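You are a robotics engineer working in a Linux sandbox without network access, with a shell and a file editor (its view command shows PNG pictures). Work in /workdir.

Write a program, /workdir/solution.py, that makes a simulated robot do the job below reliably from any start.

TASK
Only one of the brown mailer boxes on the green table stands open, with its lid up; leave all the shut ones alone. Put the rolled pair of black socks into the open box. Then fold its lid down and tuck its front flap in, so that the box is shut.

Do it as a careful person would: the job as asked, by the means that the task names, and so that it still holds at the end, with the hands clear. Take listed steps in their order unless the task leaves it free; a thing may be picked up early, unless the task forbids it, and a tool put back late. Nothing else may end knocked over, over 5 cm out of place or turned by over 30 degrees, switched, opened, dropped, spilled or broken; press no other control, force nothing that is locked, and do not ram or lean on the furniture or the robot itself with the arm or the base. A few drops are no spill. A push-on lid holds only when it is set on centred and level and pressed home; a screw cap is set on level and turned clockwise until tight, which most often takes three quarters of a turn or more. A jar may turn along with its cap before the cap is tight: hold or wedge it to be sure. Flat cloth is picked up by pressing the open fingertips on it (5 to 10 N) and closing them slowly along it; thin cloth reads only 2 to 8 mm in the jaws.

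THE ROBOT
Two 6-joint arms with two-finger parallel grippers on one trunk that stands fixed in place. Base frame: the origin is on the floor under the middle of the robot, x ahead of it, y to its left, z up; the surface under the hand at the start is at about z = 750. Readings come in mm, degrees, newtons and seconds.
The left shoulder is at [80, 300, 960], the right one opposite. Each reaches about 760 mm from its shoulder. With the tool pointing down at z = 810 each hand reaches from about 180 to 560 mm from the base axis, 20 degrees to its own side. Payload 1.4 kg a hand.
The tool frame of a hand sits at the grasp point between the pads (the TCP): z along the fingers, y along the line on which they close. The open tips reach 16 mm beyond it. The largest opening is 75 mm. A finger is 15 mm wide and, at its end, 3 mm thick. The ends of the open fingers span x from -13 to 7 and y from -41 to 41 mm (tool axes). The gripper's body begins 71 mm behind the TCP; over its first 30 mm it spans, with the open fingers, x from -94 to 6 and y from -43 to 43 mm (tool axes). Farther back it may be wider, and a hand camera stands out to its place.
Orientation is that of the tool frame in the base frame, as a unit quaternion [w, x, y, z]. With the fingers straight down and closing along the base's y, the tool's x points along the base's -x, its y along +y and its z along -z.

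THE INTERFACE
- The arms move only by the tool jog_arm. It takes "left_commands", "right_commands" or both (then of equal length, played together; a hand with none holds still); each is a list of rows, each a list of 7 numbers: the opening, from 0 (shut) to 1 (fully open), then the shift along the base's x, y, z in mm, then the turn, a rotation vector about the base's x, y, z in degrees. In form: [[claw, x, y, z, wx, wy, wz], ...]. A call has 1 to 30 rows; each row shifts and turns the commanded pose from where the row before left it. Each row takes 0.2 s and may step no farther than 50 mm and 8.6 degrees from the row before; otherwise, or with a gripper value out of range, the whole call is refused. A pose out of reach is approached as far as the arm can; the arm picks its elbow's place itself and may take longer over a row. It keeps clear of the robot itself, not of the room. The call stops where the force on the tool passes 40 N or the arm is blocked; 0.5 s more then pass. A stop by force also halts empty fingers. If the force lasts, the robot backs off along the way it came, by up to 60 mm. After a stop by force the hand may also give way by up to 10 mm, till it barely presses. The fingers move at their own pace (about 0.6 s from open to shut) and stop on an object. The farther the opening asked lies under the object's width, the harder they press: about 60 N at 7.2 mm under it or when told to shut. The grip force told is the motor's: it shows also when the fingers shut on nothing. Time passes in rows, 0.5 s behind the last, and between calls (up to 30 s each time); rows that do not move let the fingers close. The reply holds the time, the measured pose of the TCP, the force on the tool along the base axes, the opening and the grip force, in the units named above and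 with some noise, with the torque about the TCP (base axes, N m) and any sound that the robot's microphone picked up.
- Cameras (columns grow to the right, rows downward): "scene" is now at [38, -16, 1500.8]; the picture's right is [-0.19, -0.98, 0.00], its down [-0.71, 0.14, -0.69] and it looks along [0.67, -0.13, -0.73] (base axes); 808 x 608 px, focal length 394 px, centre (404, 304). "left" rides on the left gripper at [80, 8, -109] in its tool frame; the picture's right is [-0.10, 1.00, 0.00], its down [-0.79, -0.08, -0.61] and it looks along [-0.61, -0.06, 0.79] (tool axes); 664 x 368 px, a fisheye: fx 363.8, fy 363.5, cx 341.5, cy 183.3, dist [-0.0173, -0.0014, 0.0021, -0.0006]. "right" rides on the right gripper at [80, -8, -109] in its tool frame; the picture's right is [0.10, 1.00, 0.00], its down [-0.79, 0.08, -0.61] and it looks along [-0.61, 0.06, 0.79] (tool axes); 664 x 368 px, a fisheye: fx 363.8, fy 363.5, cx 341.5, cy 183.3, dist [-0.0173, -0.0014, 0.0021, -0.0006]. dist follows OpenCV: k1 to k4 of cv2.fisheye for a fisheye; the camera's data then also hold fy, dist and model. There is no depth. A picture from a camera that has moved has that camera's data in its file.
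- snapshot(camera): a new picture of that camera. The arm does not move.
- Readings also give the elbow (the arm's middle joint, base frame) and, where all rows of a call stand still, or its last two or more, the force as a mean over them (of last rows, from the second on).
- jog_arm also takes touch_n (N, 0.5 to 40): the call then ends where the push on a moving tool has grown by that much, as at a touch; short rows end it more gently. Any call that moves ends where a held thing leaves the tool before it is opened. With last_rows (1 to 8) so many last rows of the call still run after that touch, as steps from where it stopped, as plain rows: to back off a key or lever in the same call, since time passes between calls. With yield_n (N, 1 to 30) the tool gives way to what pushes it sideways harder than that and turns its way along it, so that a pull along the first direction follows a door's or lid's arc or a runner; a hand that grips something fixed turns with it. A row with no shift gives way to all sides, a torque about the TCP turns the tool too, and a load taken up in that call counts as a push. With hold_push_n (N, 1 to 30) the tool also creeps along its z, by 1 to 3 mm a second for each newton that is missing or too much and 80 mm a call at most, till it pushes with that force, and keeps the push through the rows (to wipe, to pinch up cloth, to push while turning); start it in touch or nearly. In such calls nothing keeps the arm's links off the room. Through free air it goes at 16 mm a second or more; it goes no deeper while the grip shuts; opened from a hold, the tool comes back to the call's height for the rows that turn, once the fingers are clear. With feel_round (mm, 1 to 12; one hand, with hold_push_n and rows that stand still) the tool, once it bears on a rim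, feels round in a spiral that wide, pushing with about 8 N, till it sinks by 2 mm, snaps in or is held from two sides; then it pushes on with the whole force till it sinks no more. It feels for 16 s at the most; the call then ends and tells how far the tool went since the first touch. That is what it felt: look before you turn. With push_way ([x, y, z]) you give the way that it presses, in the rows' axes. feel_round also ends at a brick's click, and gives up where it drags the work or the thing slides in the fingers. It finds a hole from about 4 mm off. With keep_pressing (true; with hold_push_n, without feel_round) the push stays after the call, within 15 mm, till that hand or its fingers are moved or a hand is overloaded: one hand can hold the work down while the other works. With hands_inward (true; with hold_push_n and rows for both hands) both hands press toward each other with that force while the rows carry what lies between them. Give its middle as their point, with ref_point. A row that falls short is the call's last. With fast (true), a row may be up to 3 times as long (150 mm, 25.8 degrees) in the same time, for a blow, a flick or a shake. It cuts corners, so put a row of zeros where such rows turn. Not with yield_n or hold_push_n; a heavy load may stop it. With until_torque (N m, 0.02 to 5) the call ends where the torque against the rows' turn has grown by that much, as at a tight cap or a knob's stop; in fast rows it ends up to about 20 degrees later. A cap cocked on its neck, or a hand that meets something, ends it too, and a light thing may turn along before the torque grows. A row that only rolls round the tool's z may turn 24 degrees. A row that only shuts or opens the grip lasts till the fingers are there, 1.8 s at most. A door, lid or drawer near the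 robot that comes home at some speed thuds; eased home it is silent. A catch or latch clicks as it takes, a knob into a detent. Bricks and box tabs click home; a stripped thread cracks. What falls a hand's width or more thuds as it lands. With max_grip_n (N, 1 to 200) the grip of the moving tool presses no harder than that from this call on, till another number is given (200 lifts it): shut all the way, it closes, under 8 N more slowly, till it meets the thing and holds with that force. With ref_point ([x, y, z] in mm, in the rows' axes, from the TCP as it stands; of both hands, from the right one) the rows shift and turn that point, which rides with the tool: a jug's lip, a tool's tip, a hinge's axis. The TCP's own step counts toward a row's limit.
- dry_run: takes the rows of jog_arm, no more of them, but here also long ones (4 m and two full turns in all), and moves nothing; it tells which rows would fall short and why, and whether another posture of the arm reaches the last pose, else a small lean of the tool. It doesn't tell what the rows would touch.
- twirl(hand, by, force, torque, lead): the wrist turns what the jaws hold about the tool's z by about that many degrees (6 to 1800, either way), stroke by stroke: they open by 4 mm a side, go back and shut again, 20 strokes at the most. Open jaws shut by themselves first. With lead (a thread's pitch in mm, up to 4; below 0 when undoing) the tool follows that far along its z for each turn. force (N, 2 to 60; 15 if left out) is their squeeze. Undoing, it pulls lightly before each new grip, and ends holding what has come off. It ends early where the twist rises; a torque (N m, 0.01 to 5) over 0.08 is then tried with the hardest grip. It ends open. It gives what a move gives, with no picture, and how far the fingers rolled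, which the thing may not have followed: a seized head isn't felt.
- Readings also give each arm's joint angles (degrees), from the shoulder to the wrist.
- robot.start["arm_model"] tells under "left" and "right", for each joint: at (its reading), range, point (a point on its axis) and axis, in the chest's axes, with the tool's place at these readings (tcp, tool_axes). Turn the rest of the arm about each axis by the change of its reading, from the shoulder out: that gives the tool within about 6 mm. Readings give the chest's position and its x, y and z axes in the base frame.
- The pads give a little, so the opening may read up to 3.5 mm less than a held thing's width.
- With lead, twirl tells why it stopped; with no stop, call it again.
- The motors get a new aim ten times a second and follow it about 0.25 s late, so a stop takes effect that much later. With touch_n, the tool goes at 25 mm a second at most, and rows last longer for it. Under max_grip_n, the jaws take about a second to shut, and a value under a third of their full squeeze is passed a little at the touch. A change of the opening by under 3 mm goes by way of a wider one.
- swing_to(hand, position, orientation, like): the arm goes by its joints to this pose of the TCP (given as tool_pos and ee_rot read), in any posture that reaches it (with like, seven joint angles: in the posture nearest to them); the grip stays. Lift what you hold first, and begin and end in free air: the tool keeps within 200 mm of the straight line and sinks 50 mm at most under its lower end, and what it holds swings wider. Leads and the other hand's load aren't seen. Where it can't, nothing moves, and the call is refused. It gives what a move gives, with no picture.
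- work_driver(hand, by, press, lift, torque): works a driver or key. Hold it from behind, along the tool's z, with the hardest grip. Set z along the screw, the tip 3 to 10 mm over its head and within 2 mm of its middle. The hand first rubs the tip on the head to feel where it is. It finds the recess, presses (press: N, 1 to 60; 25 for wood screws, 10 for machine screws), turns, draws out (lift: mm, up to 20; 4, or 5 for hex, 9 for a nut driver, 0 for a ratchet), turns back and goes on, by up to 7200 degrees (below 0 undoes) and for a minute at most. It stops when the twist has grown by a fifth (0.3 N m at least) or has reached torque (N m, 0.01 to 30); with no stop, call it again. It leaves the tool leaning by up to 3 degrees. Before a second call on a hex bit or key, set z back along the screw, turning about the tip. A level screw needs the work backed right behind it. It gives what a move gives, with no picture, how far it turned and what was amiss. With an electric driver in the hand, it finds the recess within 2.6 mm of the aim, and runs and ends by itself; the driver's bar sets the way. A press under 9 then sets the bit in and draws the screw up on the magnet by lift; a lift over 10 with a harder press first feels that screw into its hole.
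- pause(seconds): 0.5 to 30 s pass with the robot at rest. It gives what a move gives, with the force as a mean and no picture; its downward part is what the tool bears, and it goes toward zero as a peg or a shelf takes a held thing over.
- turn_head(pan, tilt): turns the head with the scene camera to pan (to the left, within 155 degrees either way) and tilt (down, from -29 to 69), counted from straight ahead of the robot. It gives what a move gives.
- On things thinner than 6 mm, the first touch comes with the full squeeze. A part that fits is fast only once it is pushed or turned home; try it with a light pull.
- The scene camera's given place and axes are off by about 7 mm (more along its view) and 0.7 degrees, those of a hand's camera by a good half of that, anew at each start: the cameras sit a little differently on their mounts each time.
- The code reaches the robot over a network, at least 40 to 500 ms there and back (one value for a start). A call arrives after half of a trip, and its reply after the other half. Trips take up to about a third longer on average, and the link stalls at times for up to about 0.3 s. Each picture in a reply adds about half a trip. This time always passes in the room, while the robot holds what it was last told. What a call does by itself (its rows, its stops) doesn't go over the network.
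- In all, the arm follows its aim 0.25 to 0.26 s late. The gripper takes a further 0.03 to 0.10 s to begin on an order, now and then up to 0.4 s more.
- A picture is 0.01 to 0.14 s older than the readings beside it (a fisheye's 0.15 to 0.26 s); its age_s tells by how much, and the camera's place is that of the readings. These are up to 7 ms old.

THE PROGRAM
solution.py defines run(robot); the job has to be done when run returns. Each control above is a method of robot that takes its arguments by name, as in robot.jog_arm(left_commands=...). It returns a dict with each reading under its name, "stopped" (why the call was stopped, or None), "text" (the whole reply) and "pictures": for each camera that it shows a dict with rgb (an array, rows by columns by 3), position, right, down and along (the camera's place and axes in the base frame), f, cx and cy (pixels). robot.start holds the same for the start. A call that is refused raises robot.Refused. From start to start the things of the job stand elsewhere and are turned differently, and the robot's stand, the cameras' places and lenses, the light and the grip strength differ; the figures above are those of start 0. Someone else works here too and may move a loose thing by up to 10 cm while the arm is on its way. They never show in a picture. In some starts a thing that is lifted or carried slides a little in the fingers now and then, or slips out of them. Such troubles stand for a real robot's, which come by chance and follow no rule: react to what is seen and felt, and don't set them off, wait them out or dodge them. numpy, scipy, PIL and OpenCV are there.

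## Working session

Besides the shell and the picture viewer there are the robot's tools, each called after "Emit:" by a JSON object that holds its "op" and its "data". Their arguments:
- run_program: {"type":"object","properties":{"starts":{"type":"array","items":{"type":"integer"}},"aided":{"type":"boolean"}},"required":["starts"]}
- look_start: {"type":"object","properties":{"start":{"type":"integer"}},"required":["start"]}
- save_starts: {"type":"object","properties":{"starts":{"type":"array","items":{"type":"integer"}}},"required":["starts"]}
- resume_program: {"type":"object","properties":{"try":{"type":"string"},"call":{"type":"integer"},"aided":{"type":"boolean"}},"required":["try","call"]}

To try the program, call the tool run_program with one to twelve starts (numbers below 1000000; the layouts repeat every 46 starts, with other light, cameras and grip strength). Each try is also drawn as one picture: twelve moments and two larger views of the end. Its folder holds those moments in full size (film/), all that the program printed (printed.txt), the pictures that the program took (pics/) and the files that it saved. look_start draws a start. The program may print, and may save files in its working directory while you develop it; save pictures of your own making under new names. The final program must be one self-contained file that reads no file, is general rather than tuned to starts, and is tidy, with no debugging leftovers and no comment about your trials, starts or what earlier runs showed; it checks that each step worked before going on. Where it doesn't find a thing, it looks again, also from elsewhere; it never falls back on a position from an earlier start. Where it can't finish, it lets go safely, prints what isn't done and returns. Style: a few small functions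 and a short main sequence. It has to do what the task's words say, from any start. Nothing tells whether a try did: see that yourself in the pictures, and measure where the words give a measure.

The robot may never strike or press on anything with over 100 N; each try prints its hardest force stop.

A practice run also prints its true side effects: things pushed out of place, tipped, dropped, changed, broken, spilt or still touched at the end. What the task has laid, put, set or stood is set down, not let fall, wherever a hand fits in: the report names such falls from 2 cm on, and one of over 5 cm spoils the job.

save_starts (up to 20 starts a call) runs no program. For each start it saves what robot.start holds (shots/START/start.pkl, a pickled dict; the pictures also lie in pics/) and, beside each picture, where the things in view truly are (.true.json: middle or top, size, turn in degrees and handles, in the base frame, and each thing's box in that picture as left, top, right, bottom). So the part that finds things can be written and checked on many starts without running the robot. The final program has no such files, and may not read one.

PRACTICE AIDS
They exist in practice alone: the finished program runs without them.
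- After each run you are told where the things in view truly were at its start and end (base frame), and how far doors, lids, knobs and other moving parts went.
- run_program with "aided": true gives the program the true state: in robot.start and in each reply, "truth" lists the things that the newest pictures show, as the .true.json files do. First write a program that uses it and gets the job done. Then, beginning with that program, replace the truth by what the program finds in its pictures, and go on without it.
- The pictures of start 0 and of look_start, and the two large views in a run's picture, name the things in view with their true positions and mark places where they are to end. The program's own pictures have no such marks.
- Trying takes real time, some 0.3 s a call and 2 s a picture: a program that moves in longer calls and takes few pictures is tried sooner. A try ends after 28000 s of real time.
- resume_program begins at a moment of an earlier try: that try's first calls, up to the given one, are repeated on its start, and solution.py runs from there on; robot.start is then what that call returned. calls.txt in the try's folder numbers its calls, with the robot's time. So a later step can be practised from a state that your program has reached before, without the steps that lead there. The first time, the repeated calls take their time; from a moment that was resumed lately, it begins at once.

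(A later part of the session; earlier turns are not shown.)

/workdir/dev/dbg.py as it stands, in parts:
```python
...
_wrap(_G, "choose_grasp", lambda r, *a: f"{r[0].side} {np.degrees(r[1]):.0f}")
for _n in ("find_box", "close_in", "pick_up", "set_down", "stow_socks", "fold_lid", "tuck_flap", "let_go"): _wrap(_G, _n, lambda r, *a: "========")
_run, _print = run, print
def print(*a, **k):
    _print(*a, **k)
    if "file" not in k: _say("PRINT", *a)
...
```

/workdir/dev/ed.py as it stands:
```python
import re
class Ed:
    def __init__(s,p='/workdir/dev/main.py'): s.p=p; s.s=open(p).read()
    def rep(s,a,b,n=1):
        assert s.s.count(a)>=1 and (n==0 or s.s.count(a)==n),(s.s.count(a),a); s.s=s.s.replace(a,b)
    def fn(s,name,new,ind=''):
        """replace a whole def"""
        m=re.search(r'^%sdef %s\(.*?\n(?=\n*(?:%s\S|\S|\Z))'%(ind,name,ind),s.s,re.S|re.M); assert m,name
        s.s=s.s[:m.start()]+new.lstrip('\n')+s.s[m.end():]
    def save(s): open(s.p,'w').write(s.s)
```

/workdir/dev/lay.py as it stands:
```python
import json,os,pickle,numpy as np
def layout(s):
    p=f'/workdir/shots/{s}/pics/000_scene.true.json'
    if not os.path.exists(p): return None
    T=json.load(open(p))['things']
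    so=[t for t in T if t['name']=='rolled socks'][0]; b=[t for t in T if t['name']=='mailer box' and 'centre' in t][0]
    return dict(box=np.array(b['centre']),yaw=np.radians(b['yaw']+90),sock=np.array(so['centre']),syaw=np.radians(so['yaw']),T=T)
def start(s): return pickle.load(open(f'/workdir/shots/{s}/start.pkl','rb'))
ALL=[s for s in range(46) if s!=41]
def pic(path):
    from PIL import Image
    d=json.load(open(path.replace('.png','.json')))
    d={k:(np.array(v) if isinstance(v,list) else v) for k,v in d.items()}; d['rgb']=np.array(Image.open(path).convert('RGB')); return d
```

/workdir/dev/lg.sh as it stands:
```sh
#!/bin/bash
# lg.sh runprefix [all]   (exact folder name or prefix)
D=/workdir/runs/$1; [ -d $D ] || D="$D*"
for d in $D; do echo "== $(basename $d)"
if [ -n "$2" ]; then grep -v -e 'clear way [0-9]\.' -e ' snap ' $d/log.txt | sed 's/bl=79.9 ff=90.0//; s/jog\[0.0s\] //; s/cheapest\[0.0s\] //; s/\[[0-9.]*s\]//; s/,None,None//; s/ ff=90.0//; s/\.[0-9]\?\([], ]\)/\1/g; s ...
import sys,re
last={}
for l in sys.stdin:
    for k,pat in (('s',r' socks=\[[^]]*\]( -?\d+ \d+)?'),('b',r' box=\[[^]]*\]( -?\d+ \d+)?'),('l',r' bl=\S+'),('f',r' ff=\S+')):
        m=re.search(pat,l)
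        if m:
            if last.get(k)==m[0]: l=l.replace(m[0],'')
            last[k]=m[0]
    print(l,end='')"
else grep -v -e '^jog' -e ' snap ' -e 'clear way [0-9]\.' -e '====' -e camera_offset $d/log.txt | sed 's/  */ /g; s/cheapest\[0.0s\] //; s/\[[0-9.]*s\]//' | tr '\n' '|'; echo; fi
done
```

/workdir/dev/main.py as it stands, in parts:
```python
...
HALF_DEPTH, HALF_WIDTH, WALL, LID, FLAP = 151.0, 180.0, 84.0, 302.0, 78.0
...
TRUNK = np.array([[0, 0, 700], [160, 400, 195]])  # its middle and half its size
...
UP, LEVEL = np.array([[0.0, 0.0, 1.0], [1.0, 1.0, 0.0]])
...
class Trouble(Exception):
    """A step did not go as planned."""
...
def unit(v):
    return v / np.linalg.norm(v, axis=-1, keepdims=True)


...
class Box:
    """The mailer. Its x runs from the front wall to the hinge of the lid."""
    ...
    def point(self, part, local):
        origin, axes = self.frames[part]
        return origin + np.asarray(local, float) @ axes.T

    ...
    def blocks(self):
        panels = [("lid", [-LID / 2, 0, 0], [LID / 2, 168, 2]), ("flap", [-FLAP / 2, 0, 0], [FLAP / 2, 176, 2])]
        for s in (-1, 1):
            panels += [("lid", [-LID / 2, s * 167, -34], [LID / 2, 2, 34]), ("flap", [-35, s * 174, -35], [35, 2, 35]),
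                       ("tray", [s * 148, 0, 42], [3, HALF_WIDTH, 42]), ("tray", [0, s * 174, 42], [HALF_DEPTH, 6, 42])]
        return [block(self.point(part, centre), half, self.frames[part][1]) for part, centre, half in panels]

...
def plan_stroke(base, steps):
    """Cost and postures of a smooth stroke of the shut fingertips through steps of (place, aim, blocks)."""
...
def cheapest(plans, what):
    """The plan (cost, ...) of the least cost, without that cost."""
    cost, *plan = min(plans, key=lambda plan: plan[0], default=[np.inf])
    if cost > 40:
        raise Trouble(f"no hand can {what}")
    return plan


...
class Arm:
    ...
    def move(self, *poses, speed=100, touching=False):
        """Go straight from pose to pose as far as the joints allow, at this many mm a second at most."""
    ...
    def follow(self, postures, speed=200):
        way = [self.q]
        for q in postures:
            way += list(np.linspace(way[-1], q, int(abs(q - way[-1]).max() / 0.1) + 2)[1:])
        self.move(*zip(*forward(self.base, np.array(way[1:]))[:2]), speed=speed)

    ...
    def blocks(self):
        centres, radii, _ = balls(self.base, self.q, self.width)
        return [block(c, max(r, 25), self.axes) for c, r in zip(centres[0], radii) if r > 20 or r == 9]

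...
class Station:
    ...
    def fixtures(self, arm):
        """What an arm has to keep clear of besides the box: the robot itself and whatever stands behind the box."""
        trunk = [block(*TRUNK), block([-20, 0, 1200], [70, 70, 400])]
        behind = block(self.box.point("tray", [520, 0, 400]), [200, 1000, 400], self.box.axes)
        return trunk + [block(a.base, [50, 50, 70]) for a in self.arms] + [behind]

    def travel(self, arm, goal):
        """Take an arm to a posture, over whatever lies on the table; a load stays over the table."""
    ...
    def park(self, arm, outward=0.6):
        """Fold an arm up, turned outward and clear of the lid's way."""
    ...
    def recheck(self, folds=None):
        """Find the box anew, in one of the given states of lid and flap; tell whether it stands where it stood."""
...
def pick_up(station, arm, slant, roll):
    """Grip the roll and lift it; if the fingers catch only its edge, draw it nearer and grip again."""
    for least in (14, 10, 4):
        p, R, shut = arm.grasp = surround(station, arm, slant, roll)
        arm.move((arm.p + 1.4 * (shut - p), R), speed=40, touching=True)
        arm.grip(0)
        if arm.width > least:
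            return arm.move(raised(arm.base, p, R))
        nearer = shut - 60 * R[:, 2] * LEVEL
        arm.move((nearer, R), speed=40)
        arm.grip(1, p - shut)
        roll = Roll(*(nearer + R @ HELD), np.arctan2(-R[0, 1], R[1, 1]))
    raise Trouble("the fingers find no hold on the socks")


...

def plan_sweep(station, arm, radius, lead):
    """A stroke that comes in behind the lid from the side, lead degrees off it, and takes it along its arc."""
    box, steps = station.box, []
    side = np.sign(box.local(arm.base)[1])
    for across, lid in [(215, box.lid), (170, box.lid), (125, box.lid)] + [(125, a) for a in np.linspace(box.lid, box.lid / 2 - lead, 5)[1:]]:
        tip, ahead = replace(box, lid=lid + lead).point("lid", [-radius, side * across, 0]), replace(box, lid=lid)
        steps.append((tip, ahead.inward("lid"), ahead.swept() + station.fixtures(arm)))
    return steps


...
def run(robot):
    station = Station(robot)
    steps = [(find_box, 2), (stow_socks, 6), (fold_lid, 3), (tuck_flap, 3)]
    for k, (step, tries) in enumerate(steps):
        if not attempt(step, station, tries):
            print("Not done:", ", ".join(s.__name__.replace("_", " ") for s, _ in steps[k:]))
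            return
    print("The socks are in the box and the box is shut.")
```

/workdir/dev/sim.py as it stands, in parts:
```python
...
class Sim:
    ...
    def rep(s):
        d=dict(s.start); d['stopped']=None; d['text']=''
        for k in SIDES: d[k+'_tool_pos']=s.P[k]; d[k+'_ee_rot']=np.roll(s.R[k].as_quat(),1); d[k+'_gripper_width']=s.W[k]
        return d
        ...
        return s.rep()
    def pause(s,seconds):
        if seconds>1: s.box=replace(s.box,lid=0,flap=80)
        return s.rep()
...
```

View /workdir/runs/021_start12/film.png

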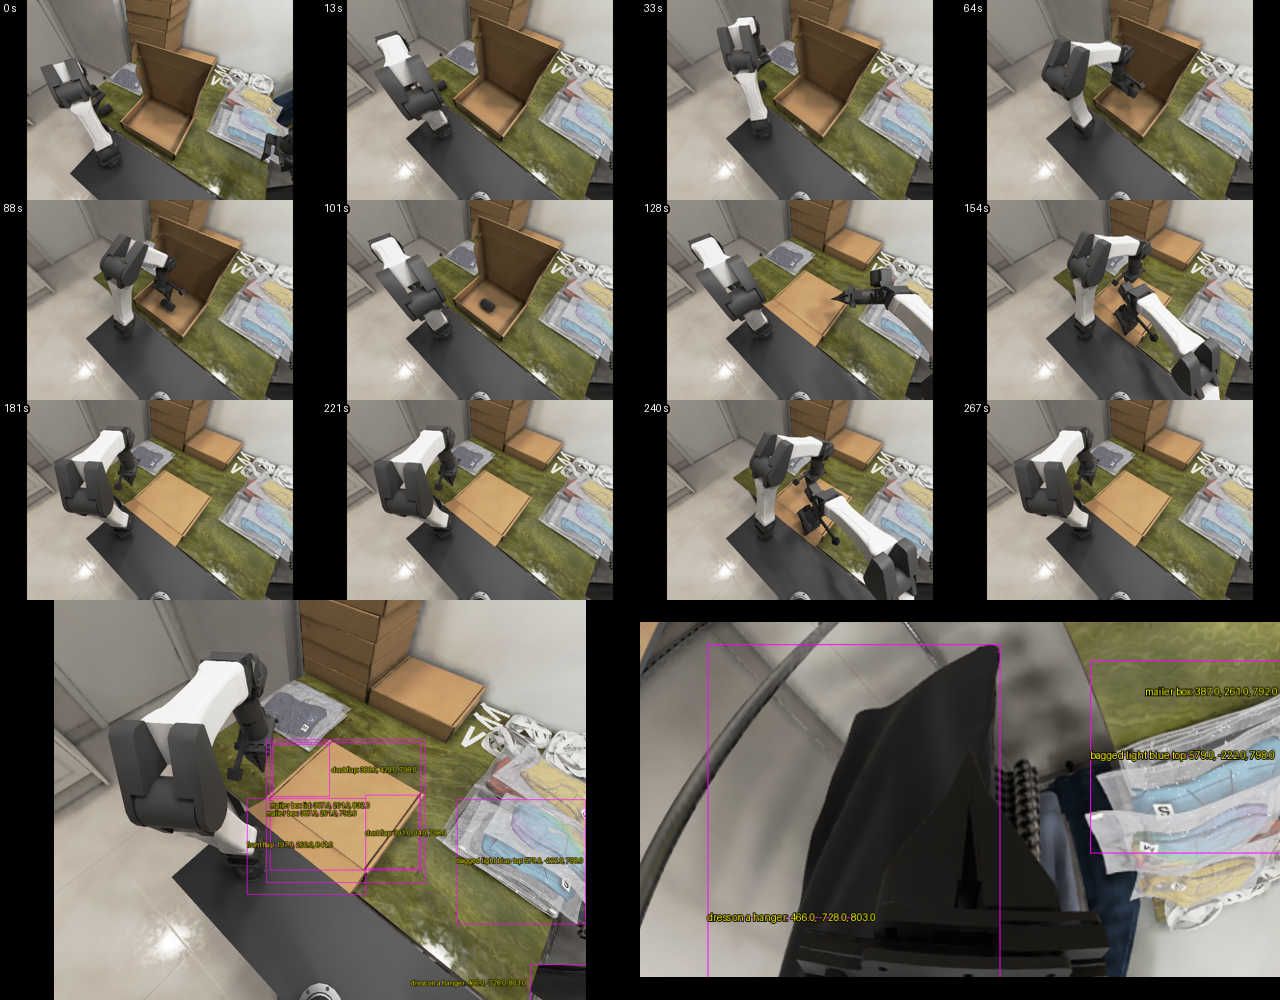

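```bash
cd /workdir/dev; cat > t38.py <<'E'
from main import *
from lay import *
out=[]
for s in ALL:
    L=layout(s); b=Box(*L['box'][:2],L['yaw'],0,90); e=b.point('flap',[[-FLAP,y,0] for y in range(-175,176,25)])
    g=(abs(e-TRUNK[0])-TRUNK[1])[:,:2].max(1).min(); out.append((round(g),s,round(np.degrees(L['yaw']))))
print(sorted(out)[:14])
E
python3 t38.py; ./lg.sh 015_start12 all | grep -o -e 'ff=[0-9]*' -e 'box=\[[^]]*\]' | tr '\n' ' '
```

```text
[(-6, 12, 0), (23, 1, -45), (29, 38, -45), (36, 14, -42), (37, 31, -46), (39, 21, -45), (53, 39, -41), (55, 20, -45), (62, 0, -40), (62, 24, -45), (69, 43, -45), (70, 28, -45), (74, 5, -46), (77, 19, -45)]
box=[384 260 792] ff=109 box=[387 261 792] box=[389 271 792] ff=41 box=[392 271 792] ff=39 ff=33 ff=27 box=[393 271 792] ff=23 box=[395 273 792] box=[397 273 792] box=[402 275 792] box=[405 276 792] box=[404 275 792] ff=17 ff=10 ff=6 ff=2 
```

```bash
cd /workdir/dev; export OMP_NUM_THREADS=1; cat > e14.py <<'E'
from ed import *
e=Ed()
e.rep('''def plan_sweep(''','''def make_room(station):
    """Push the box a little away by its front wall if its flap would come down against the robot's trunk."""
    box, inward = station.box, station.box.axes[:, 0]
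    edge = replace(box, lid=0, flap=90).point("flap", [(-FLAP, y, 0) for y in range(-175, 176, 25)])
    if (abs(edge - TRUNK[0]) - TRUNK[1]).max(1).min() > 10:
        return
    spots = box.point("tray", [(-HALF_DEPTH - gap, 0, z) for gap, z in ((24, 160), (24, 62), (3, 62))])
    steps = {arm: [(spot, unit(inward - UP), box.blocks() + station.fixtures(arm)) for spot in spots] for arm in station.arms}
    stroke, arm = cheapest([(*plan_stroke(arm.base, steps[arm]), arm) for arm in steps], "reach the front wall")
    arm.claw = 0
    station.travel(arm, stroke[0])
    arm.follow(stroke[1:], speed=50)
    arm.move((arm.p + 25 * inward, arm.R), speed=20)
    arm.follow(stroke[::-1], speed=80)
    station.park(arm)
    if station.recheck():
        raise Trouble("the box has not moved away from the robot")


def plan_sweep(''')
e.rep('(stow_socks, 6), (fold_lid','(stow_socks, 6), (make_room, 3), (fold_lid')
e.save()
E
python3 e14.py; sed -i 's/"stow_socks", "fold_lid"/"stow_socks", "make_room", "fold_lid"/' dbg.py; python3 sim.py 0 12; python3 sim.py 10 12 12; cp main.py keep.py; sed -i 's/max(1).min() > 10:/max(1).min() > 50:/' main.py;  python3 sim.py 0 1 38 14 | cut -c1-150; cp keep.py main.py; cat main.py dbg.py > ../solution.py; ./lg.sh 021_start73 all | grep -v -e camera_off -e 'reach the' | cut -c1-130 | sed -n 13,52p
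```

```text
#13 l t=31 n=7 at=[709 221 831] err=[-1 1 -9] 1 q=[-7 55 79 -9 -15 -83] F=[1 0 0] w=74
fit_roll 0.85 [776 261 794] 69
fit_roll 0.87 [785 267 786] 71
align [-4 8 13]
close_in ========
#16 l t=36 n=6 at=[748 256 849] err=[0 -1 8] 1 q=[-3 61 64 -4 -11 -81] F=[-13 0 2] w=74
#17 l t=37 n=2 at=[748 258 835] err=[2 -2 11] 0 q=[-3 63 64 -5 -11 -80] F=[0 0 2] w=74
fit_roll 0.84 [781 269 791] 66
fit_roll 0.91 [781 270 788] 69
#20 l t=42 n=5 at=[778 266 806] err=[0 -2 4] 0 q=[-1 77 39 8 -9 -78] F=[-16 0 3] w=74 socks=[816 258 777]
#21 l t=43 n=1 at=[782 268 813] err=[1 -2 8] 1 q=[-1 78 36 10 -9 -78] F=[-11 0 2] w=74 socks=[817 258 777]
fit_roll 0.91 [825 263 784] 71
fit_roll 0.89 [826 264 783] 73
#24 l t=47 n=3 at=[806 265 806] err=[0 -1 6] 0 q=[-1 84 37 -9 -7 -82] F=[5 0 0] w=74 socks=[819 257 776]
fit_roll 0.82 [812 259 787] 62
fit_roll 0.88 [812 259 786] 61
#27 l t=51 n=1 at=[806 262 815] err=[2 2 13] 0 q=[-1 83 35 -4 -7 -82] F=[-12 0 3] w=74 socks=[825 254 777]
#28 l t=52 n=1 at=[805 258 809] err=[2 2 8] 0 q=[-1 84 35 -4 -7 -82] F=[2 0 0] w=74 socks=[827 254 777]
fit_roll 0.80 [834 256 786] 62
fit_roll 0.84 [833 256 786] 64
#31 l t=57 n=4 at=[808 257 800] err=[5 1 27] 2 q=[-1 87 33 -7 -7 -82] F=[-9 0 4] w=74
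#32 l t=63 n=8 at=[807 256 788] err=[4 0 15] 1 q=[-2 88 32 -7 -7 -82] F=[-3 0 1] w=17 socks=[825 254 775]
#33 l t=64 n=4 at=[807 256 788] err=[4 0 15] 1 q=[-2 88 32 -7 -7 -82] F=[-2 0 2] w=14 socks=[825 253 775]
#34 l t=67 n=9 at=[802 258 925] err=[-2 0 -23] 2 q=[-1 68 44 -4 -7 -81] F=[-5 0 -2] w=14 socks=[826 254 906]
pick_up ========
reach into the box 0.0
#35 l t=72 n=18 at=[506 -3 910] err=[-1 -1 -4] 1 q=[-37 54 41 69 -23 -74] F=[4 -3 0] w=14 socks=[512 5 888]
fit_box 538 -44 -131 lid 81 flap 105 [98 33 76]
#38 l t=78 n=6 at=[507 -4 804] err=[0 -2 6] 0 q=[-37 66 40 64 -23 -74] F=[-9 7 0] w=11 socks=[511 7 785]
#39 l t=79 n=4 at=[515 -11 787] err=[6 -8 16] 2 q=[-37 67 42 59 -23 -74] F=[5 -5 4] w=11 socks=[516 3 775]
#40 l t=81 n=1 at=[511 -8 795] err=[2 -5 8] 1 q=[-37 67 42 61 -23 -74] F=[-3 2 1] w=10 socks=[513 5 779]
#41 l t=88 n=8 at=[508 -5 792] err=[0 -2 5] 0 q=[-37 67 41 63 -23 -74] F=[-6 5 0] w=74 ff=89 socks=[519 -5 779]
#42 l t=90 n=4 at=[508 -5 792] err=[0 -2 5] 0 q=[-37 67 41 63 -23 -74] F=[-6 5 0] w=74
#43 l t=92 n=6 at=[495 -6 850] err=[0 0 4] 0 q=[-38 66 30 77 -23 -75] F=[-9 8 -1] w=74
#44 l t=98 n=8 at=[495 -7 852] err=[0 -1 6] 0 q=[-38 66 29 77 -23 -75] F=[-6 5 0] w=0
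#45 l t=99 n=4 at=[495 -7 852] err=[0 -1 6] 0 q=[-38 66 29 77 -23 -75] F=[-5 4 0] w=0
set_down ========
#46 l t=101 n=4 at=[495 -7 917] err=[0 -1 -2] 0 q=[-38 54 39 72 -23 -75] F=[9 -8 1] w=0
#47 l t=106 n=22 at=[232 416 980] err=[0 -1 1] 0 q=[34 -14 114 69 -1 -1] F=[3 0 2] w=0
fit_box 537 -44 -130 lid 80 flap 111 [96 26 100]Traceback (most recent call last):
  File "/workdir/dev/sim.py", line 62, in <module>
    R=Sim(n,float(sys.argv[1])); log.clear(); t=time.time(); main.run(R); print(n,' '.join(log),*[v for v in R.room.values() if v[0]<12],R.rows,f'{time.time()-t:.0f}s',flush=True)
                                                             ~~~~~~~~^^^
  File "/workdir/dev/main.py", line 903, in run
    if not attempt(step, station, tries):
           ~~~~~~~^^^^^^^^^^^^^^^^^^^^^^
  File "/workdir/dev/sim.py", line 57, in at
    def at(step,*a): R.stage=step.__name__; return _a(step,*a)
                                                   ~~^^^^^^^^^
  File "/workdir/dev/main.py", line 892, in attempt
    step(station)
    ~~~~^^^^^^^^^
  File "/workdir/dev/main.py", line 786, in make_room
    station.travel(arm, stroke[0])
    ~~~~~~~~~~~~~~^^^^^^^^^^^^^^^^
  File "/workdir/dev/sim.py", line 53, in tr
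    try: _t(*a,**k)
         ~~^^^^^^^^
  File "/workdir/dev/main.py", line 597, in travel
    arm.follow(*cheapest([plan_way(arm.q, goal, crowded)], "find a clear way"))
    ~~~~~~~~~~^^^^^^^^^^^^^^^^^^^^^^^^^^^^^^^^^^^^^^^^^^^^^^^^^^^^^^^^^^^^^^^^^
  File "/workdir/dev/main.py", line 515, in follow
    self.move(*zip(*forward(self.base, np.array(way[1:]))[:2]), speed=speed)
    ~~~~~~~~~^^^^^^^^^^^^^^^^^^^^^^^^^^^^^^^^^^^^^^^^^^^^^^^^^^^^^^^^^^^^^^^
  File "/workdir/dev/main.py", line 509, in move
    self.jog(rows, touching)
    ~~~~~~~~^^^^^^^^^^^^^^^^
  File "/workdir/dev/main.py", line 491, in jog
    reply = self.robot.jog_arm(**{f"{self.side}_commands": np.array(rows[k:k + 30]).tolist()}, **options)
  File "/workdir/dev/sim.py", line 29, in jog_arm
    key='trav' if s.trav else 'pick'; s.room[key]=min(s.room.get(key,(999,)),(round(room),[f'{f.name}:{f.lineno}' for f in traceback.extract_stack() if f.name in ('close_in','pick_up','set_down','lay_in','stow_socks','find_box','fold_lid','tuck_flap')][-1]))
                                                                                          ~~~~~~~~~~~~~~~~~~~~~~~~~~~~~~~~~~~~~~~~~~~~~~~~~~~~~~~~~~~~~~~~~~~~~~~~~~~~~~~~~~~~~~~~~~~~~~~~~~~~~~~~~~~~~~~~~~~~~~~~~~~~~~~~~~~~~~~~~~~~~~~~~~~~~~~~~~~~~~~~~~^^^^
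IndexError: list index out of range
Traceback (most recent call last):
  File "/workdir/dev/sim.py", line 62, in <module>
    R=Sim(n,float(sys.argv[1])); log.clear(); t=time.time(); main.run(R); print(n,' '.join(log),*[v for v in R.room.values() if v[0]<12],R.rows,f'{time.time()-t:.0f}s',flush=True)
                                                             ~~~~~~~~^^^
  File "/workdir/dev/main.py", line 903, in run
    if not attempt(step, station, tries):
           ~~~~~~~^^^^^^^^^^^^^^^^^^^^^^
  File "/workdir/dev/sim.py", line 57, in at
    def at(step,*a): R.stage=step.__name__; return _a(step,*a)
                                                   ~~^^^^^^^^^
  File "/workdir/dev/main.py", line 892, in attempt
    step(station)
    ~~~~^^^^^^^^^
  File "/workdir/dev/main.py", line 786, in make_room
    station.travel(arm, stroke[0])
    ~~~~~~~~~~~~~~^^^^^^^^^^^^^^^^
  File "/workdir/dev/sim.py", line 53, in tr
    try: _t(*a,**k)
         ~~^^^^^^^^
  File "/workdir/dev/main.py", line 597, in travel
    arm.follow(*cheapest([plan_way(arm.q, goal, crowded)], "find a clear way"))
    ~~~~~~~~~~^^^^^^^^^^^^^^^^^^^^^^^^^^^^^^^^^^^^^^^^^^^^^^^^^^^^^^^^^^^^^^^^^
  File "/workdir/dev/main.py", line 515, in follow
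    self.move(*zip(*forward(self.base, np.array(way[1:]))[:2]), speed=speed)
    ~~~~~~~~~^^^^^^^^^^^^^^^^^^^^^^^^^^^^^^^^^^^^^^^^^^^^^^^^^^^^^^^^^^^^^^^
  File "/workdir/dev/main.py", line 509, in move
    self.jog(rows, touching)
    ~~~~~~~~^^^^^^^^^^^^^^^^
  File "/workdir/dev/main.py", line 491, in jog
    reply = self.robot.jog_arm(**{f"{self.side}_commands": np.array(rows[k:k + 30]).tolist()}, **options)
  File "/workdir/dev/sim.py", line 29, in jog_arm
    key='trav' if s.trav else 'pick'; s.room[key]=min(s.room.get(key,(999,)),(round(room),[f'{f.name}:{f.lineno}' for f in traceback.extract_stack() if f.name in ('close_in','pick_up','set_down','lay_in','stow_socks','find_box','fold_lid','tuck_flap')][-1]))
                                                                                          ~~~~~~~~~~~~~~~~~~~~~~~~~~~~~~~~~~~~~~~~~~~~~~~~~~~~~~~~~~~~~~~~~~~~~~~~~~~~~~~~~~~~~~~~~~~~~~~~~~~~~~~~~~~~~~~~~~~~~~~~~~~~~~~~~~~~~~~~~~~~~~~~~~~~~~~~~~~~~~~~~~^^^^
IndexError: list index out of range
Traceback (most recent call last):
  File "/workdir/dev/sim.py", line 62, in <module>
    R=Sim(n,float(sys.argv[1])); log.clear(); t=time.time(); main.run(R); print(n,' '.join(log),*[v for v in R.room.values() if v[0]<12],R.rows,f'{time.time()-t:.0f}s',flush=True)
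                                                             ~~~~~~~~^^^
  File "/workdir/dev/main.py", line 903, in run
    if not attempt(step, station, tries):
           ~~~~~~~^^^^^^^^^^^^^^^^^^^^^^
  File "/workdir/dev/sim.py", line 57, in at
    def at(step,*a): R.stage=step.__name__; return _a(step,*a)
                                                   ~~^^^^^^^^^
  File "/workdir/dev/main.py", line 892, in attempt
    step(station)
    ~~~~^^^^^^^^^
  File "/workdir/dev/main.py", line 786, in make_room
    station.travel(arm, stroke[0])
    ~~~~~~~~~~~~~~^^^^^^^^^^^^^^^^
  File "/workdir/dev/sim.py", line 53, in tr
    try: _t(*a,**k)
         ~~^^^^^^^^
  File "/workdir/dev/main.py", line 597, in travel
    arm.follow(*cheapest([plan_way(arm.q, goal, crowded)], "find a clear way"))
    ~~~~~~~~~~^^^^^^^^^^^^^^^^^^^^^^^^^^^^^^^^^^^^^^^^^^^^^^^^^^^^^^^^^^^^^^^^^
  File "/workdir/dev/main.py", line 515, in follow
    self.move(*zip(*forward(self.base, np.array(way[1:]))[:2]), speed=speed)
    ~~~~~~~~~^^^^^^^^^^^^^^^^^^^^^^^^^^^^^^^^^^^^^^^^^^^^^^^^^^^^^^^^^^^^^^^
  File "/workdir/dev/main.py", line 509, in move
    self.jog(rows, touching)
    ~~~~~~~~^^^^^^^^^^^^^^^^
  File "/workdir/dev/main.py", line 491, in jog
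    reply = self.robot.jog_arm(**{f"{self.side}_commands": np.array(rows[k:k + 30]).tolist()}, **options)
  File "/workdir/dev/sim.py", line 29, in jog_arm
    key='trav' if s.trav else 'pick'; s.room[key]=min(s.room.get(key,(999,)),(round(room),[f'{f.name}:{f.lineno}' for f in traceback.extract_stack() if f.name in ('close_in','pick_up','set_down','lay_in','stow_socks','find_box','fold_lid','tuck_flap')][-1]))
                                                                                          ~~~~~~~~~~~~~~~~~~~~~~~~~~~~~~~~~~~~~~~~~~~~~~~~~~~~~~~~~~~~~~~~~~~~~~~~~~~~~~~~~~~~~~~~~~~~~~~~~~~~~~~~~~~~~~~~~~~~~~~~~~~~~~~~~~~~~~~~~~~~~~~~~~~~~~~~~~~~~~~~~~^^^^
IndexError: list index out of range
```

```bash
cd /workdir/dev; export OMP_NUM_THREADS=1; sed -i 's/for least in (14, 10, 4)/for least in (20, 13, 4)/' main.py; sed -i "s/'find_box','fold_lid','tuck_flap')\]/'find_box','fold_lid','tuck_flap','make_room','let_go')]/; s/^    def pause(s,seconds):/    def pause(s,seconds):\n        if s.stage=='make_room': s.box=Box(*(s.box.origin+22*s.box.axes[:,0])[:2],s.box.yaw)/" sim.py; python3 sim.py 0 12 2>&1 | tail -1; python3 sim.py 10 12 12 2>&1 | tail -2; cp main.py keep.py; sed -i 's/max(1).min() > 10:/max(1).min() > 50:/' main.py;  python3 sim.py 0 1 38 14 2>&1 | tail -3 | cut -c1-150; cp keep.py main.py; cat main.py dbg.py > ../solution.py
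```

```text
12 re_flap 11.3 500 14s
12 re_flap 10.2 497 13s
12 re_flap 14.3 510 14s
1  456 13s
38  391 13s
14  422 13s
```

Emit:
{"op": "run_program", "data": {"starts": [58,1,3,4,5,7,10,13], "aided": true}}

```text
start 58: the program ran to its end; ended at 381 s after 146 calls; force stops 0; side effects: none; picture: runs/022_start58/film.png
truly, at the start (base frame, mm): rolled socks middle [266.0, 616.0, 780.0], turned 162.0 degrees; mailer box top [383.0, 260.0, 753.0], turned -90.0 degrees; mailer box lid middle [508.0, 260.0, 979.0], turned to 79.9 degrees (shut 0.0, open 112.0); front flap middle [471.0, 260.0, 1166.0], turned to 90.0 degrees (shut 0.0, open 90.0); bagged light blue top middle [579.0, -222.0, 798.0], turned -88.0 degrees; bagged grey top middle [579.0, -191.0, 783.0], turned -91.0 degrees; bagged rainbow top middle [635.0, -262.0, 815.0], turned -93.0 degrees; bagged black top middle [607.0, -184.0, 764.0], turned -92.0 degrees; dust flap middle [475.0, 427.0, 971.0], turned to 0.0 degrees (shut 0.0, open 60.0); dust flap middle [475.0, 93.0, 971.0], turned to 0.0 degrees (shut 0.0, open 60.0); mailer box middle [384.0, 260.0, 792.0], turned -90.0 degrees; bagged navy top middle [617.0, 677.0, 782.0], turned -88.0 degrees; dress on a hanger middle [466.0, -728.0, 803.0], turned 89.0 degrees
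truly, at the end (base frame, mm): rolled socks middle [398.0, 265.0, 780.0]; mailer box lid middle [396.0, 261.0, 832.0], turned to -0.0 degrees (shut 0.0, open 112.0); front flap middle [235.0, 262.0, 794.0], turned to 18.0 degrees (shut 0.0, open 90.0); mailer box middle [395.0, 261.0, 792.0], turned -90.0 degrees; dust flap middle [397.0, 93.0, 798.0], turned to 1.0 degrees (shut 0.0, open 60.0); dress on a hanger middle [466.0, -728.0, 803.0], turned 89.0 degrees; bagged light blue top middle [579.0, -222.0, 798.0], turned -88.0 degrees
truly, parts that move: mailer box lid turns from 0 (shut) to 112 (open) degrees: 79.9 at the start, -0 to 79.9 on the way, -0 at the end; front flap turns from 0 (shut) to 90 (open) degrees: 90 at the start, 17.9 to 90 on the way, 18 at the end; dust flap turns from 0 (shut) to 60 (open) degrees: 0 at the start, 0 to 0.3 on the way, 0.3 at the end; dust flap turns from 0 (shut) to 60 (open) degrees: 0 at the start, 0 to 0.3 on the way, 0.3 at the end; dust flap turns from 0 (shut) to 60 (open) degrees: 0 at the start, 0 to 1 on the way, 1 at the end; dust flap turns from 0 (shut) to 60 (open) degrees: 0.4 at the start, 0.4 to 0.4 on the way, 0.4 at the end; dust flap turns from 0 (shut) to 60 (open) degrees: 0.4 at the start, 0.4 to 0.4 on the way, 0.4 at the end; dust flap turns from 0 (shut) to 60 (open) degrees: 0.5 at the start, 0.5 to 0.5 on the way, 0.5 at the end
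tuck_flap: the front flap still stands out
tuck_flap: the front flap still stands out
tuck_flap: the front flap still stands out
Not done: tuck flap

start 1: the program ran to its end; ended at 185 s after 81 calls; force stops 0; side effects: none; picture: runs/022_start1/film.png
truly, at the start (base frame, mm): rolled socks middle [677.0, 91.0, 780.0], turned 166.0 degrees; mailer box top [468.0, -100.0, 753.0], turned -135.0 degrees; mailer box lid middle [556.0, -189.0, 979.0], turned to 79.9 degrees (shut 0.0, open 112.0); front flap middle [530.0, -162.0, 1166.0], turned to 90.0 degrees (shut 0.0, open 90.0); dust flap middle [415.0, -284.0, 971.0], turned to 0.0 degrees (shut 0.0, open 60.0); bagged grey top middle [310.0, -580.0, 783.0], turned -136.0 degrees; bagged black top middle [334.0, -594.0, 764.0], turned -137.0 degrees; bagged light blue top middle [288.0, -601.0, 798.0], turned -133.0 degrees; bagged rainbow top middle [300.0, -669.0, 815.0], turned -138.0 degrees; mailer box middle [469.0, -101.0, 792.0], turned -135.0 degrees; bagged orange sweatshirt middle [499.0, -753.0, 775.0], turned -138.0 degrees; bagged yellow top middle [475.0, -795.0, 797.0], turned -147.0 degrees; dust flap middle [652.0, -47.0, 971.0], turned to 0.0 degrees (shut 0.0, open 60.0)
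truly, at the end (base frame, mm): rolled socks middle [435.0, -71.0, 780.0]; mailer box top [468.0, -100.0, 753.0], turned -135.0 degrees; mailer box lid middle [469.0, -101.0, 832.0], turned to -0.0 degrees (shut 0.0, open 112.0); front flap middle [364.0, 4.0, 793.0], turned to 0.1 degrees (shut 0.0, open 90.0); bagged light blue top middle [288.0, -601.0, 798.0], turned -133.0 degrees; bagged grey top middle [310.0, -580.0, 783.0], turned -136.0 degrees; dust flap middle [352.0, -221.0, 798.0], turned to 1.0 degrees (shut 0.0, open 60.0); bagged black top middle [334.0, -594.0, 764.0], turned -137.0 degrees; bagged rainbow top middle [300.0, -669.0, 815.0], turned -138.0 degrees; mailer box middle [469.0, -100.0, 792.0], turned -135.0 degrees
truly, parts that move: mailer box lid turns from 0 (shut) to 112 (open) degrees: 79.9 at the start, -0 to 79.9 on the way, -0 at the end; front flap turns from 0 (shut) to 90 (open) degrees: 90 at the start, -0 to 90 on the way, 0.1 at the end; dust flap turns from 0 (shut) to 60 (open) degrees: 0 at the start, 0 to 0.1 on the way, 0.1 at the end; dust flap turns from 0 (shut) to 60 (open) degrees: 0 at the start, 0 to 0.3 on the way, 0.3 at the end; dust flap turns from 0 (shut) to 60 (open) degrees: 0 at the start, 0 to 1 on the way, 1 at the end; dust flap turns from 0 (shut) to 60 (open) degrees: 0.2 at the start, 0.2 to 0.3 on the way, 0.3 at the end; dust flap turns from 0 (shut) to 60 (open) degrees: 0.3 at the start, 0.3 to 0.3 on the way, 0.3 at the end; dust flap turns from 0 (shut) to 60 (open) degrees: 0.3 at the start, 0.3 to 0.3 on the way, 0.3 at the end
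The socks are in the box and the box is shut.

start 3: the program ran to its end; ended at 201 s after 83 calls; force stops 0; side effects: none; picture: runs/022_start3/film.png
truly, at the start (base frame, mm): rolled socks middle [692.0, 245.0, 780.0], turned -22.0 degrees; mailer box top [542.0, -33.0, 753.0], turned -142.0 degrees; mailer box lid middle [620.0, -131.0, 979.0], turned to 79.9 degrees (shut 0.0, open 112.0); front flap middle [596.0, -102.0, 1166.0], turned to 90.0 degrees (shut 0.0, open 90.0); bagged grey top middle [345.0, -473.0, 783.0], turned -136.0 degrees; dust flap middle [468.0, -209.0, 971.0], turned to 0.0 degrees (shut 0.0, open 60.0); bagged light blue top middle [323.0, -495.0, 798.0], turned -133.0 degrees; bagged black top middle [370.0, -488.0, 764.0], turned -137.0 degrees; bagged rainbow top middle [335.0, -563.0, 815.0], turned -138.0 degrees; mailer box middle [543.0, -34.0, 792.0], turned -142.0 degrees; bagged orange sweatshirt middle [534.0, -647.0, 775.0], turned -138.0 degrees; bagged yellow top middle [510.0, -688.0, 797.0], turned -147.0 degrees
truly, at the end (base frame, mm): rolled socks middle [610.0, -88.0, 777.0]; mailer box lid middle [567.0, -60.0, 832.0], turned to -0.0 degrees (shut 0.0, open 112.0); front flap middle [486.0, 65.0, 793.0], turned to 0.1 degrees (shut 0.0, open 90.0); bagged light blue top middle [323.0, -495.0, 798.0], turned -133.0 degrees; bagged grey top middle [345.0, -473.0, 783.0], turned -136.0 degrees; bagged rainbow top middle [335.0, -563.0, 815.0], turned -138.0 degrees; bagged black top middle [370.0, -488.0, 764.0], turned -137.0 degrees; dust flap middle [427.0, -152.0, 798.0], turned to 1.0 degrees (shut 0.0, open 60.0); bagged yellow top middle [510.0, -688.0, 797.0],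 turned -147.0 degrees; bagged orange sweatshirt middle [534.0, -647.0, 775.0], turned -138.0 degrees
truly, parts that move: mailer box lid turns from 0 (shut) to 112 (open) degrees: 79.9 at the start, -0 to 79.9 on the way, -0 at the end; front flap turns from 0 (shut) to 90 (open) degrees: 90 at the start, -0 to 90 on the way, 0.1 at the end; dust flap turns from 0 (shut) to 60 (open) degrees: 0 at the start, 0 to 1 on the way, 1 at the end; dust flap turns from 0 (shut) to 60 (open) degrees: 0 at the start, 0 to 0 on the way, 0 at the end; dust flap turns from 0 (shut) to 60 (open) degrees: 0 at the start, 0 to 0.2 on the way, 0.2 at the end; front flap turns from 0 (shut) to 90 (open) degrees: 90 at the start, 90 to 90 on the way, 90 at the end; front flap turns from 0 (shut) to 90 (open) degrees: 0 at the start, 0 to 0 on the way, 0 at the end; dust flap turns from 0 (shut) to 60 (open) degrees: 0 at the start, 0 to 0.3 on the way, 0.3 at the end
The socks are in the box and the box is shut.

start 4: the program ran to its end; ended at 183 s after 71 calls; force stops 0; side effects: none; picture: runs/022_start4/film.png
truly, at the start (base frame, mm): rolled socks middle [291.0, 183.0, 780.0], turned 138.0 degrees; mailer box top [537.0, -30.0, 753.0], turned -46.0 degrees; mailer box lid middle [627.0, 57.0, 979.0], turned to 79.9 degrees (shut 0.0, open 112.0); front flap middle [600.0, 31.0, 1166.0], turned to 90.0 degrees (shut 0.0, open 90.0); bagged navy top middle [418.0, 455.0, 782.0], turned -43.0 degrees; dust flap middle [488.0, 155.0, 971.0], turned to 0.0 degrees (shut 0.0, open 60.0); bagged checked shirt middle [446.0, 504.0, 763.0], turned -44.0 degrees; mailer box middle [538.0, -29.0, 792.0], turned -46.0 degrees; front flap middle [592.0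, 649.0, 877.0], turned to 0.0 degrees (shut 0.0, open 90.0); front flap middle [590.0, 643.0, 961.0], turned to 0.0 degrees (shut 0.0, open 90.0); dust flap middle [720.0, -86.0, 971.0], turned to 0.0 degrees (shut 0.0, open 60.0); front flap middle [594.0, 647.0, 793.0], turned to 0.0 degrees (shut 0.0, open 90.0); front flap middle [591.0, 638.0, 1045.0], turned to 0.0 degrees (shut 0.0, open 90.0)
truly, at the end (base frame, mm): rolled socks middle [502.0, -30.0, 777.0]; mailer box lid middle [546.0, -29.0, 832.0], turned to -0.0 degrees (shut 0.0, open 112.0); front flap middle [439.0, -132.0, 793.0], turned to 0.1 degrees (shut 0.0, open 90.0); bagged navy top middle [418.0, 455.0, 782.0], turned -43.0 degrees; bagged checked shirt middle [446.0, 504.0, 763.0], turned -44.0 degrees; front flap middle [590.0, 643.0, 961.0], turned to 0.0 degrees (shut 0.0, open 90.0); front flap middle [591.0, 638.0, 1045.0], turned to 0.0 degrees (shut 0.0, open 90.0); dust flap middle [431.0, 94.0, 798.0], turned to 1.0 degrees (shut 0.0, open 60.0); front flap middle [592.0, 649.0, 877.0], turned to 0.0 degrees (shut 0.0, open 90.0); front flap middle [602.0, 635.0, 1129.0], turned to 0.0 degrees (shut 0.0, open 90.0)
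truly, parts that move: mailer box lid turns from 0 (shut) to 112 (open) degrees: 79.9 at the start, -0 to 79.9 on the way, -0 at the end; front flap turns from 0 (shut) to 90 (open) degrees: 90 at the start, 90 to 90 on the way, 90 at the end; dust flap turns from 0 (shut) to 60 (open) degrees: 0 at the start, 0 to 0.1 on the way, 0.1 at the end; front flap turns from 0 (shut) to 90 (open) degrees: 0 at the start, 0 to 0 on the way, 0 at the end; front flap turns from 0 (shut) to 90 (open) degrees: 0 at the start, 0 to 0 on the way, 0 at the end; dust flap turns from 0 (shut) to 60 (open) degrees: 0 at the start, 0 to 0.1 on the way, 0.1 at the end; front flap turns from 0 (shut) to 90 (open) degrees: 0 at the start, 0 to 0 on the way, 0 at the end; front flap turns from 0 (shut) to 90 (open) degrees: 0 at the start, 0 to 0 on the way, 0 at the end
The socks are in the box and the box is shut.

start 5: the program ran to its end; ended at 173 s after 74 calls; force stops 0; side effects: none; picture: runs/022_start5/film.png
truly, at the start (base frame, mm): rolled socks middle [619.0, 257.0, 780.0], turned 30.0 degrees; mailer box top [519.0, -75.0, 753.0], turned -136.0 degrees; mailer box lid middle [607.0, -164.0, 979.0], turned to 79.9 degrees (shut 0.0, open 112.0); front flap middle [580.0, -137.0, 1166.0], turned to 90.0 degrees (shut 0.0, open 90.0); dust flap middle [464.0, -258.0, 971.0], turned to 0.0 degrees (shut 0.0, open 60.0); bagged grey top middle [310.0, -509.0, 783.0], turned -136.0 degrees; bagged light blue top middle [288.0, -530.0, 798.0], turned -133.0 degrees; bagged black top middle [334.0, -524.0, 764.0], turned -137.0 degrees; bagged rainbow top middle [300.0, -599.0, 815.0], turned -138.0 degrees; mailer box middle [520.0, -76.0, 792.0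], turned -136.0 degrees; bagged orange sweatshirt middle [499.0, -683.0, 775.0], turned -138.0 degrees
truly, at the end (base frame, mm): rolled socks middle [482.0, -38.0, 778.0]; mailer box lid middle [520.0, -76.0, 832.0], turned to -0.0 degrees (shut 0.0, open 112.0); front flap middle [416.0, 30.0, 793.0], turned to 0.1 degrees (shut 0.0, open 90.0); bagged light blue top middle [288.0, -530.0, 798.0], turned -133.0 degrees; bagged grey top middle [310.0, -509.0, 783.0], turned -136.0 degrees; bagged rainbow top middle [300.0, -599.0, 815.0], turned -138.0 degrees; bagged black top middle [334.0, -524.0, 764.0], turned -137.0 degrees; dust flap middle [402.0, -195.0, 798.0], turned to 1.0 degrees (shut 0.0, open 60.0); bagged yellow top middle [475.0, -724.0, 797.0], turned -147.0 degrees; bagged orange sweatshirt middle [499.0, -683.0, 775.0], turned -138.0 degrees
truly, parts that move: mailer box lid turns from 0 (shut) to 112 (open) degrees: 79.9 at the start, -0 to 79.9 on the way, -0 at the end; front flap turns from 0 (shut) to 90 (open) degrees: 90 at the start, -0 to 90 on the way, 0.1 at the end; dust flap turns from 0 (shut) to 60 (open) degrees: 0 at the start, 0 to 1 on the way, 1 at the end; dust flap turns from 0 (shut) to 60 (open) degrees: 0 at the start, 0 to 0.1 on the way, 0.1 at the end; dust flap turns from 0 (shut) to 60 (open) degrees: 0 at the start, 0 to 0.1 on the way, 0.1 at the end; dust flap turns from 0 (shut) to 60 (open) degrees: 0.2 at the start, 0.2 to 1 on the way, 1 at the end; dust flap turns from 0 (shut) to 60 (open) degrees: 0.2 at the start, 0.2 to 0.7 on the way, 0.7 at the end; dust flap turns from 0 (shut) to 60 (open) degrees: 0.8 at the start, 0.8 to 1 on the way, 1 at the end
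The socks are in the box and the box is shut.

start 7: the program ran to its end; ended at 298 s after 117 calls; force stops 0; side effects: none; picture: runs/022_start7/film.png
truly, at the start (base frame, mm): rolled socks middle [755.0, 205.0, 780.0], turned -48.0 degrees; mailer box top [548.0, -180.0, 753.0], turned -135.0 degrees; mailer box lid middle [636.0, -269.0, 979.0], turned to 79.9 degrees (shut 0.0, open 112.0); front flap middle [610.0, -242.0, 1166.0], turned to 90.0 degrees (shut 0.0, open 90.0); dust flap middle [495.0, -364.0, 971.0], turned to 0.0 degrees (shut 0.0, open 60.0); bagged grey top middle [274.0, -544.0, 783.0], turned -136.0 degrees; bagged light blue top middle [252.0, -566.0, 798.0], turned -133.0 degrees; bagged black top middle [299.0, -559.0, 764.0], turned -137.0 degrees; mailer box middle [549.0, -181.0, 792.0], turned -135.0 degrees; bagged rainbow top middle [264.0, -634.0, 815.0], turned -138.0 degrees
truly, at the end (base frame, mm): rolled socks middle [817.0, 227.0, 780.0], turned -51.0 degrees; mailer box top [548.0, -180.0, 753.0], turned -135.0 degrees; mailer box lid middle [636.0, -269.0, 979.0], turned to 79.9 degrees (shut 0.0, open 112.0); front flap middle [610.0, -242.0, 1166.0], turned to 90.0 degrees (shut 0.0, open 90.0); bagged light blue top middle [252.0, -566.0, 798.0], turned -133.0 degrees; bagged grey top middle [274.0, -544.0, 783.0], turned -136.0 degrees; bagged rainbow top middle [264.0, -634.0, 815.0], turned -138.0 degrees; bagged black top middle [299.0, -559.0, 764.0], turned -137.0 degrees; dust flap middle [495.0, -364.0, 971.0], turned to 0.0 degrees (shut 0.0, open 60.0); bagged orange sweatshirt middle [464.0, -718.0, 775.0], turned -138.0 degrees; bagged yellow top middle [440.0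, -759.0, 797.0], turned -147.0 degrees
truly, parts that move: mailer box lid turns from 0 (shut) to 112 (open) degrees: 79.9 at the start, 79.9 to 79.9 on the way, 79.9 at the end; front flap turns from 0 (shut) to 90 (open) degrees: 90 at the start, 90 to 90 on the way, 90 at the end; dust flap turns from 0 (shut) to 60 (open) degrees: 0 at the start, 0 to 0 on the way, 0 at the end; dust flap turns from 0 (shut) to 60 (open) degrees: 0 at the start, 0 to 0 on the way, 0 at the end; dust flap turns from 0 (shut) to 60 (open) degrees: 0 at the start, 0 to 0 on the way, 0 at the end
stow_socks: the socks do not show under the hand
stow_socks: no hand can reach the socks
stow_socks: no hand can take the socks to the box
stow_socks: no hand can reach the socks
stow_socks: no hand can reach the socks
stow_socks: no hand can reach the socks
Not done: stow socks, make room, fold lid, tuck flap

start 10: the program ran to its end; ended at 164 s after 71 calls; force stops 0; side effects: none; picture: runs/022_start10/film.png
truly, at the start (base frame, mm): rolled socks middle [723.0, 202.0, 780.0], turned 159.0 degrees; mailer box top [600.0, -160.0, 753.0], turned -129.0 degrees; mailer box lid middle [697.0, -238.0, 979.0], turned to 79.9 degrees (shut 0.0, open 112.0); front flap middle [668.0, -214.0, 1166.0], turned to 90.0 degrees (shut 0.0, open 90.0); bagged grey top middle [274.0, -473.0, 783.0], turned -136.0 degrees; bagged light blue top middle [252.0, -495.0, 798.0], turned -133.0 degrees; bagged black top middle [299.0, -488.0, 764.0], turned -137.0 degrees; bagged rainbow top middle [264.0, -563.0, 815.0], turned -138.0 degrees; dust flap middle [567.0, -348.0, 971.0], turned to 0.0 degrees (shut 0.0, open 60.0); mailer box middle [600.0, -160.0, 792.0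], turned -129.0 degrees; bagged orange sweatshirt middle [464.0, -647.0, 775.0], turned -138.0 degrees; bagged yellow top middle [440.0, -688.0, 797.0], turned -147.0 degrees
truly, at the end (base frame, mm): rolled socks middle [562.0, -193.0, 777.0]; mailer box lid middle [607.0, -163.0, 832.0], turned to -0.0 degrees (shut 0.0, open 112.0); front flap middle [491.0, -70.0, 793.0], turned to 0.1 degrees (shut 0.0, open 90.0); bagged light blue top middle [252.0, -495.0, 798.0], turned -133.0 degrees; bagged grey top middle [274.0, -473.0, 783.0], turned -136.0 degrees; bagged rainbow top middle [264.0, -563.0, 815.0], turned -138.0 degrees; bagged black top middle [299.0, -488.0, 764.0], turned -137.0 degrees; dust flap middle [505.0, -295.0, 798.0], turned to 1.0 degrees (shut 0.0, open 60.0); bagged yellow top middle [440.0, -688.0, 797.0], turned -147.0 degrees; bagged orange sweatshirt middle [464.0, -647.0, 775.0], turned -138.0 degrees
truly, parts that move: mailer box lid turns from 0 (shut) to 112 (open) degrees: 79.9 at the start, -0 to 79.9 on the way, -0 at the end; front flap turns from 0 (shut) to 90 (open) degrees: 90 at the start, 0.1 to 90 on the way, 0.1 at the end; dust flap turns from 0 (shut) to 60 (open) degrees: 0 at the start, 0 to 1 on the way, 1 at the end; dust flap turns from 0 (shut) to 60 (open) degrees: 0 at the start, 0 to 0.1 on the way, 0.1 at the end; dust flap turns from 0 (shut) to 60 (open) degrees: 0 at the start, 0 to 0.1 on the way, 0.1 at the end; front flap turns from 0 (shut) to 90 (open) degrees: 90 at the start, 90 to 90 on the way, 90 at the end; front flap turns from 0 (shut) to 90 (open) degrees: 0 at the start, 0 to 0 on the way, 0 at the end; front flap turns from 0 (shut) to 90 (open) degrees: 90 at the start, 90 to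 90 on the way, 90 at the end
The socks are in the box and the box is shut.

start 13: the program ran to its end; ended at 151 s after 73 calls; force stops 0; side effects: none; picture: runs/022_start13/film.png
truly, at the start (base frame, mm): rolled socks middle [315.0, 214.0, 780.0], turned -71.0 degrees; mailer box top [607.0, -16.0, 753.0], turned -45.0 degrees; mailer box lid middle [695.0, 73.0, 979.0], turned to 79.9 degrees (shut 0.0, open 112.0); front flap middle [669.0, 46.0, 1166.0], turned to 90.0 degrees (shut 0.0, open 90.0); bagged navy top middle [488.0, 455.0, 782.0], turned -43.0 degrees; dust flap middle [554.0, 168.0, 971.0], turned to 0.0 degrees (shut 0.0, open 60.0); bagged checked shirt middle [517.0, 504.0, 763.0], turned -44.0 degrees; mailer box middle [607.0, -15.0, 792.0], turned -45.0 degrees; front flap middle [663.0, 649.0, 877.0], turned to 0.0 degrees (shut 0.0, open 90.0); front flap middle [661.0, 643.0, 961.0], turned to 0.0 degrees (shut 0.0, open 90.0); front flap middle [664.0, 647.0, 793.0], turned to 0.0 degrees (shut 0.0, open 90.0)
truly, at the end (base frame, mm): rolled socks middle [570.0, 3.0, 777.0]; mailer box lid middle [610.0, -15.0, 832.0], turned to -0.0 degrees (shut 0.0, open 112.0); front flap middle [505.0, -121.0, 793.0], turned to 0.1 degrees (shut 0.0, open 90.0); bagged navy top middle [488.0, 455.0, 782.0], turned -43.0 degrees; bagged checked shirt middle [517.0, 504.0, 763.0], turned -44.0 degrees; dust flap middle [492.0, 105.0, 798.0], turned to 1.0 degrees (shut 0.0, open 60.0)
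truly, parts that move: mailer box lid turns from 0 (shut) to 112 (open) degrees: 79.9 at the start, -0 to 79.9 on the way, -0 at the end; front flap turns from 0 (shut) to 90 (open) degrees: 90 at the start, 90 to 90 on the way, 90 at the end; dust flap turns from 0 (shut) to 60 (open) degrees: 0 at the start, 0 to 1 on the way, 1 at the end; front flap turns from 0 (shut) to 90 (open) degrees: 0 at the start, 0 to 0 on the way, 0 at the end; front flap turns from 0 (shut) to 90 (open) degrees: 0 at the start, 0 to 0 on the way, 0 at the end; front flap turns from 0 (shut) to 90 (open) degrees: 0 at the start, 0 to 0 on the way, 0 at the end; front flap turns from 0 (shut) to 90 (open) degrees: 0 at the start, 0 to 0 on the way, 0 at the end; front flap turns from 0 (shut) to 90 (open) degrees: 90 at the start, -0 to 90 on the way, 0.1 at the end
The socks are in the box and the box is shut.
```

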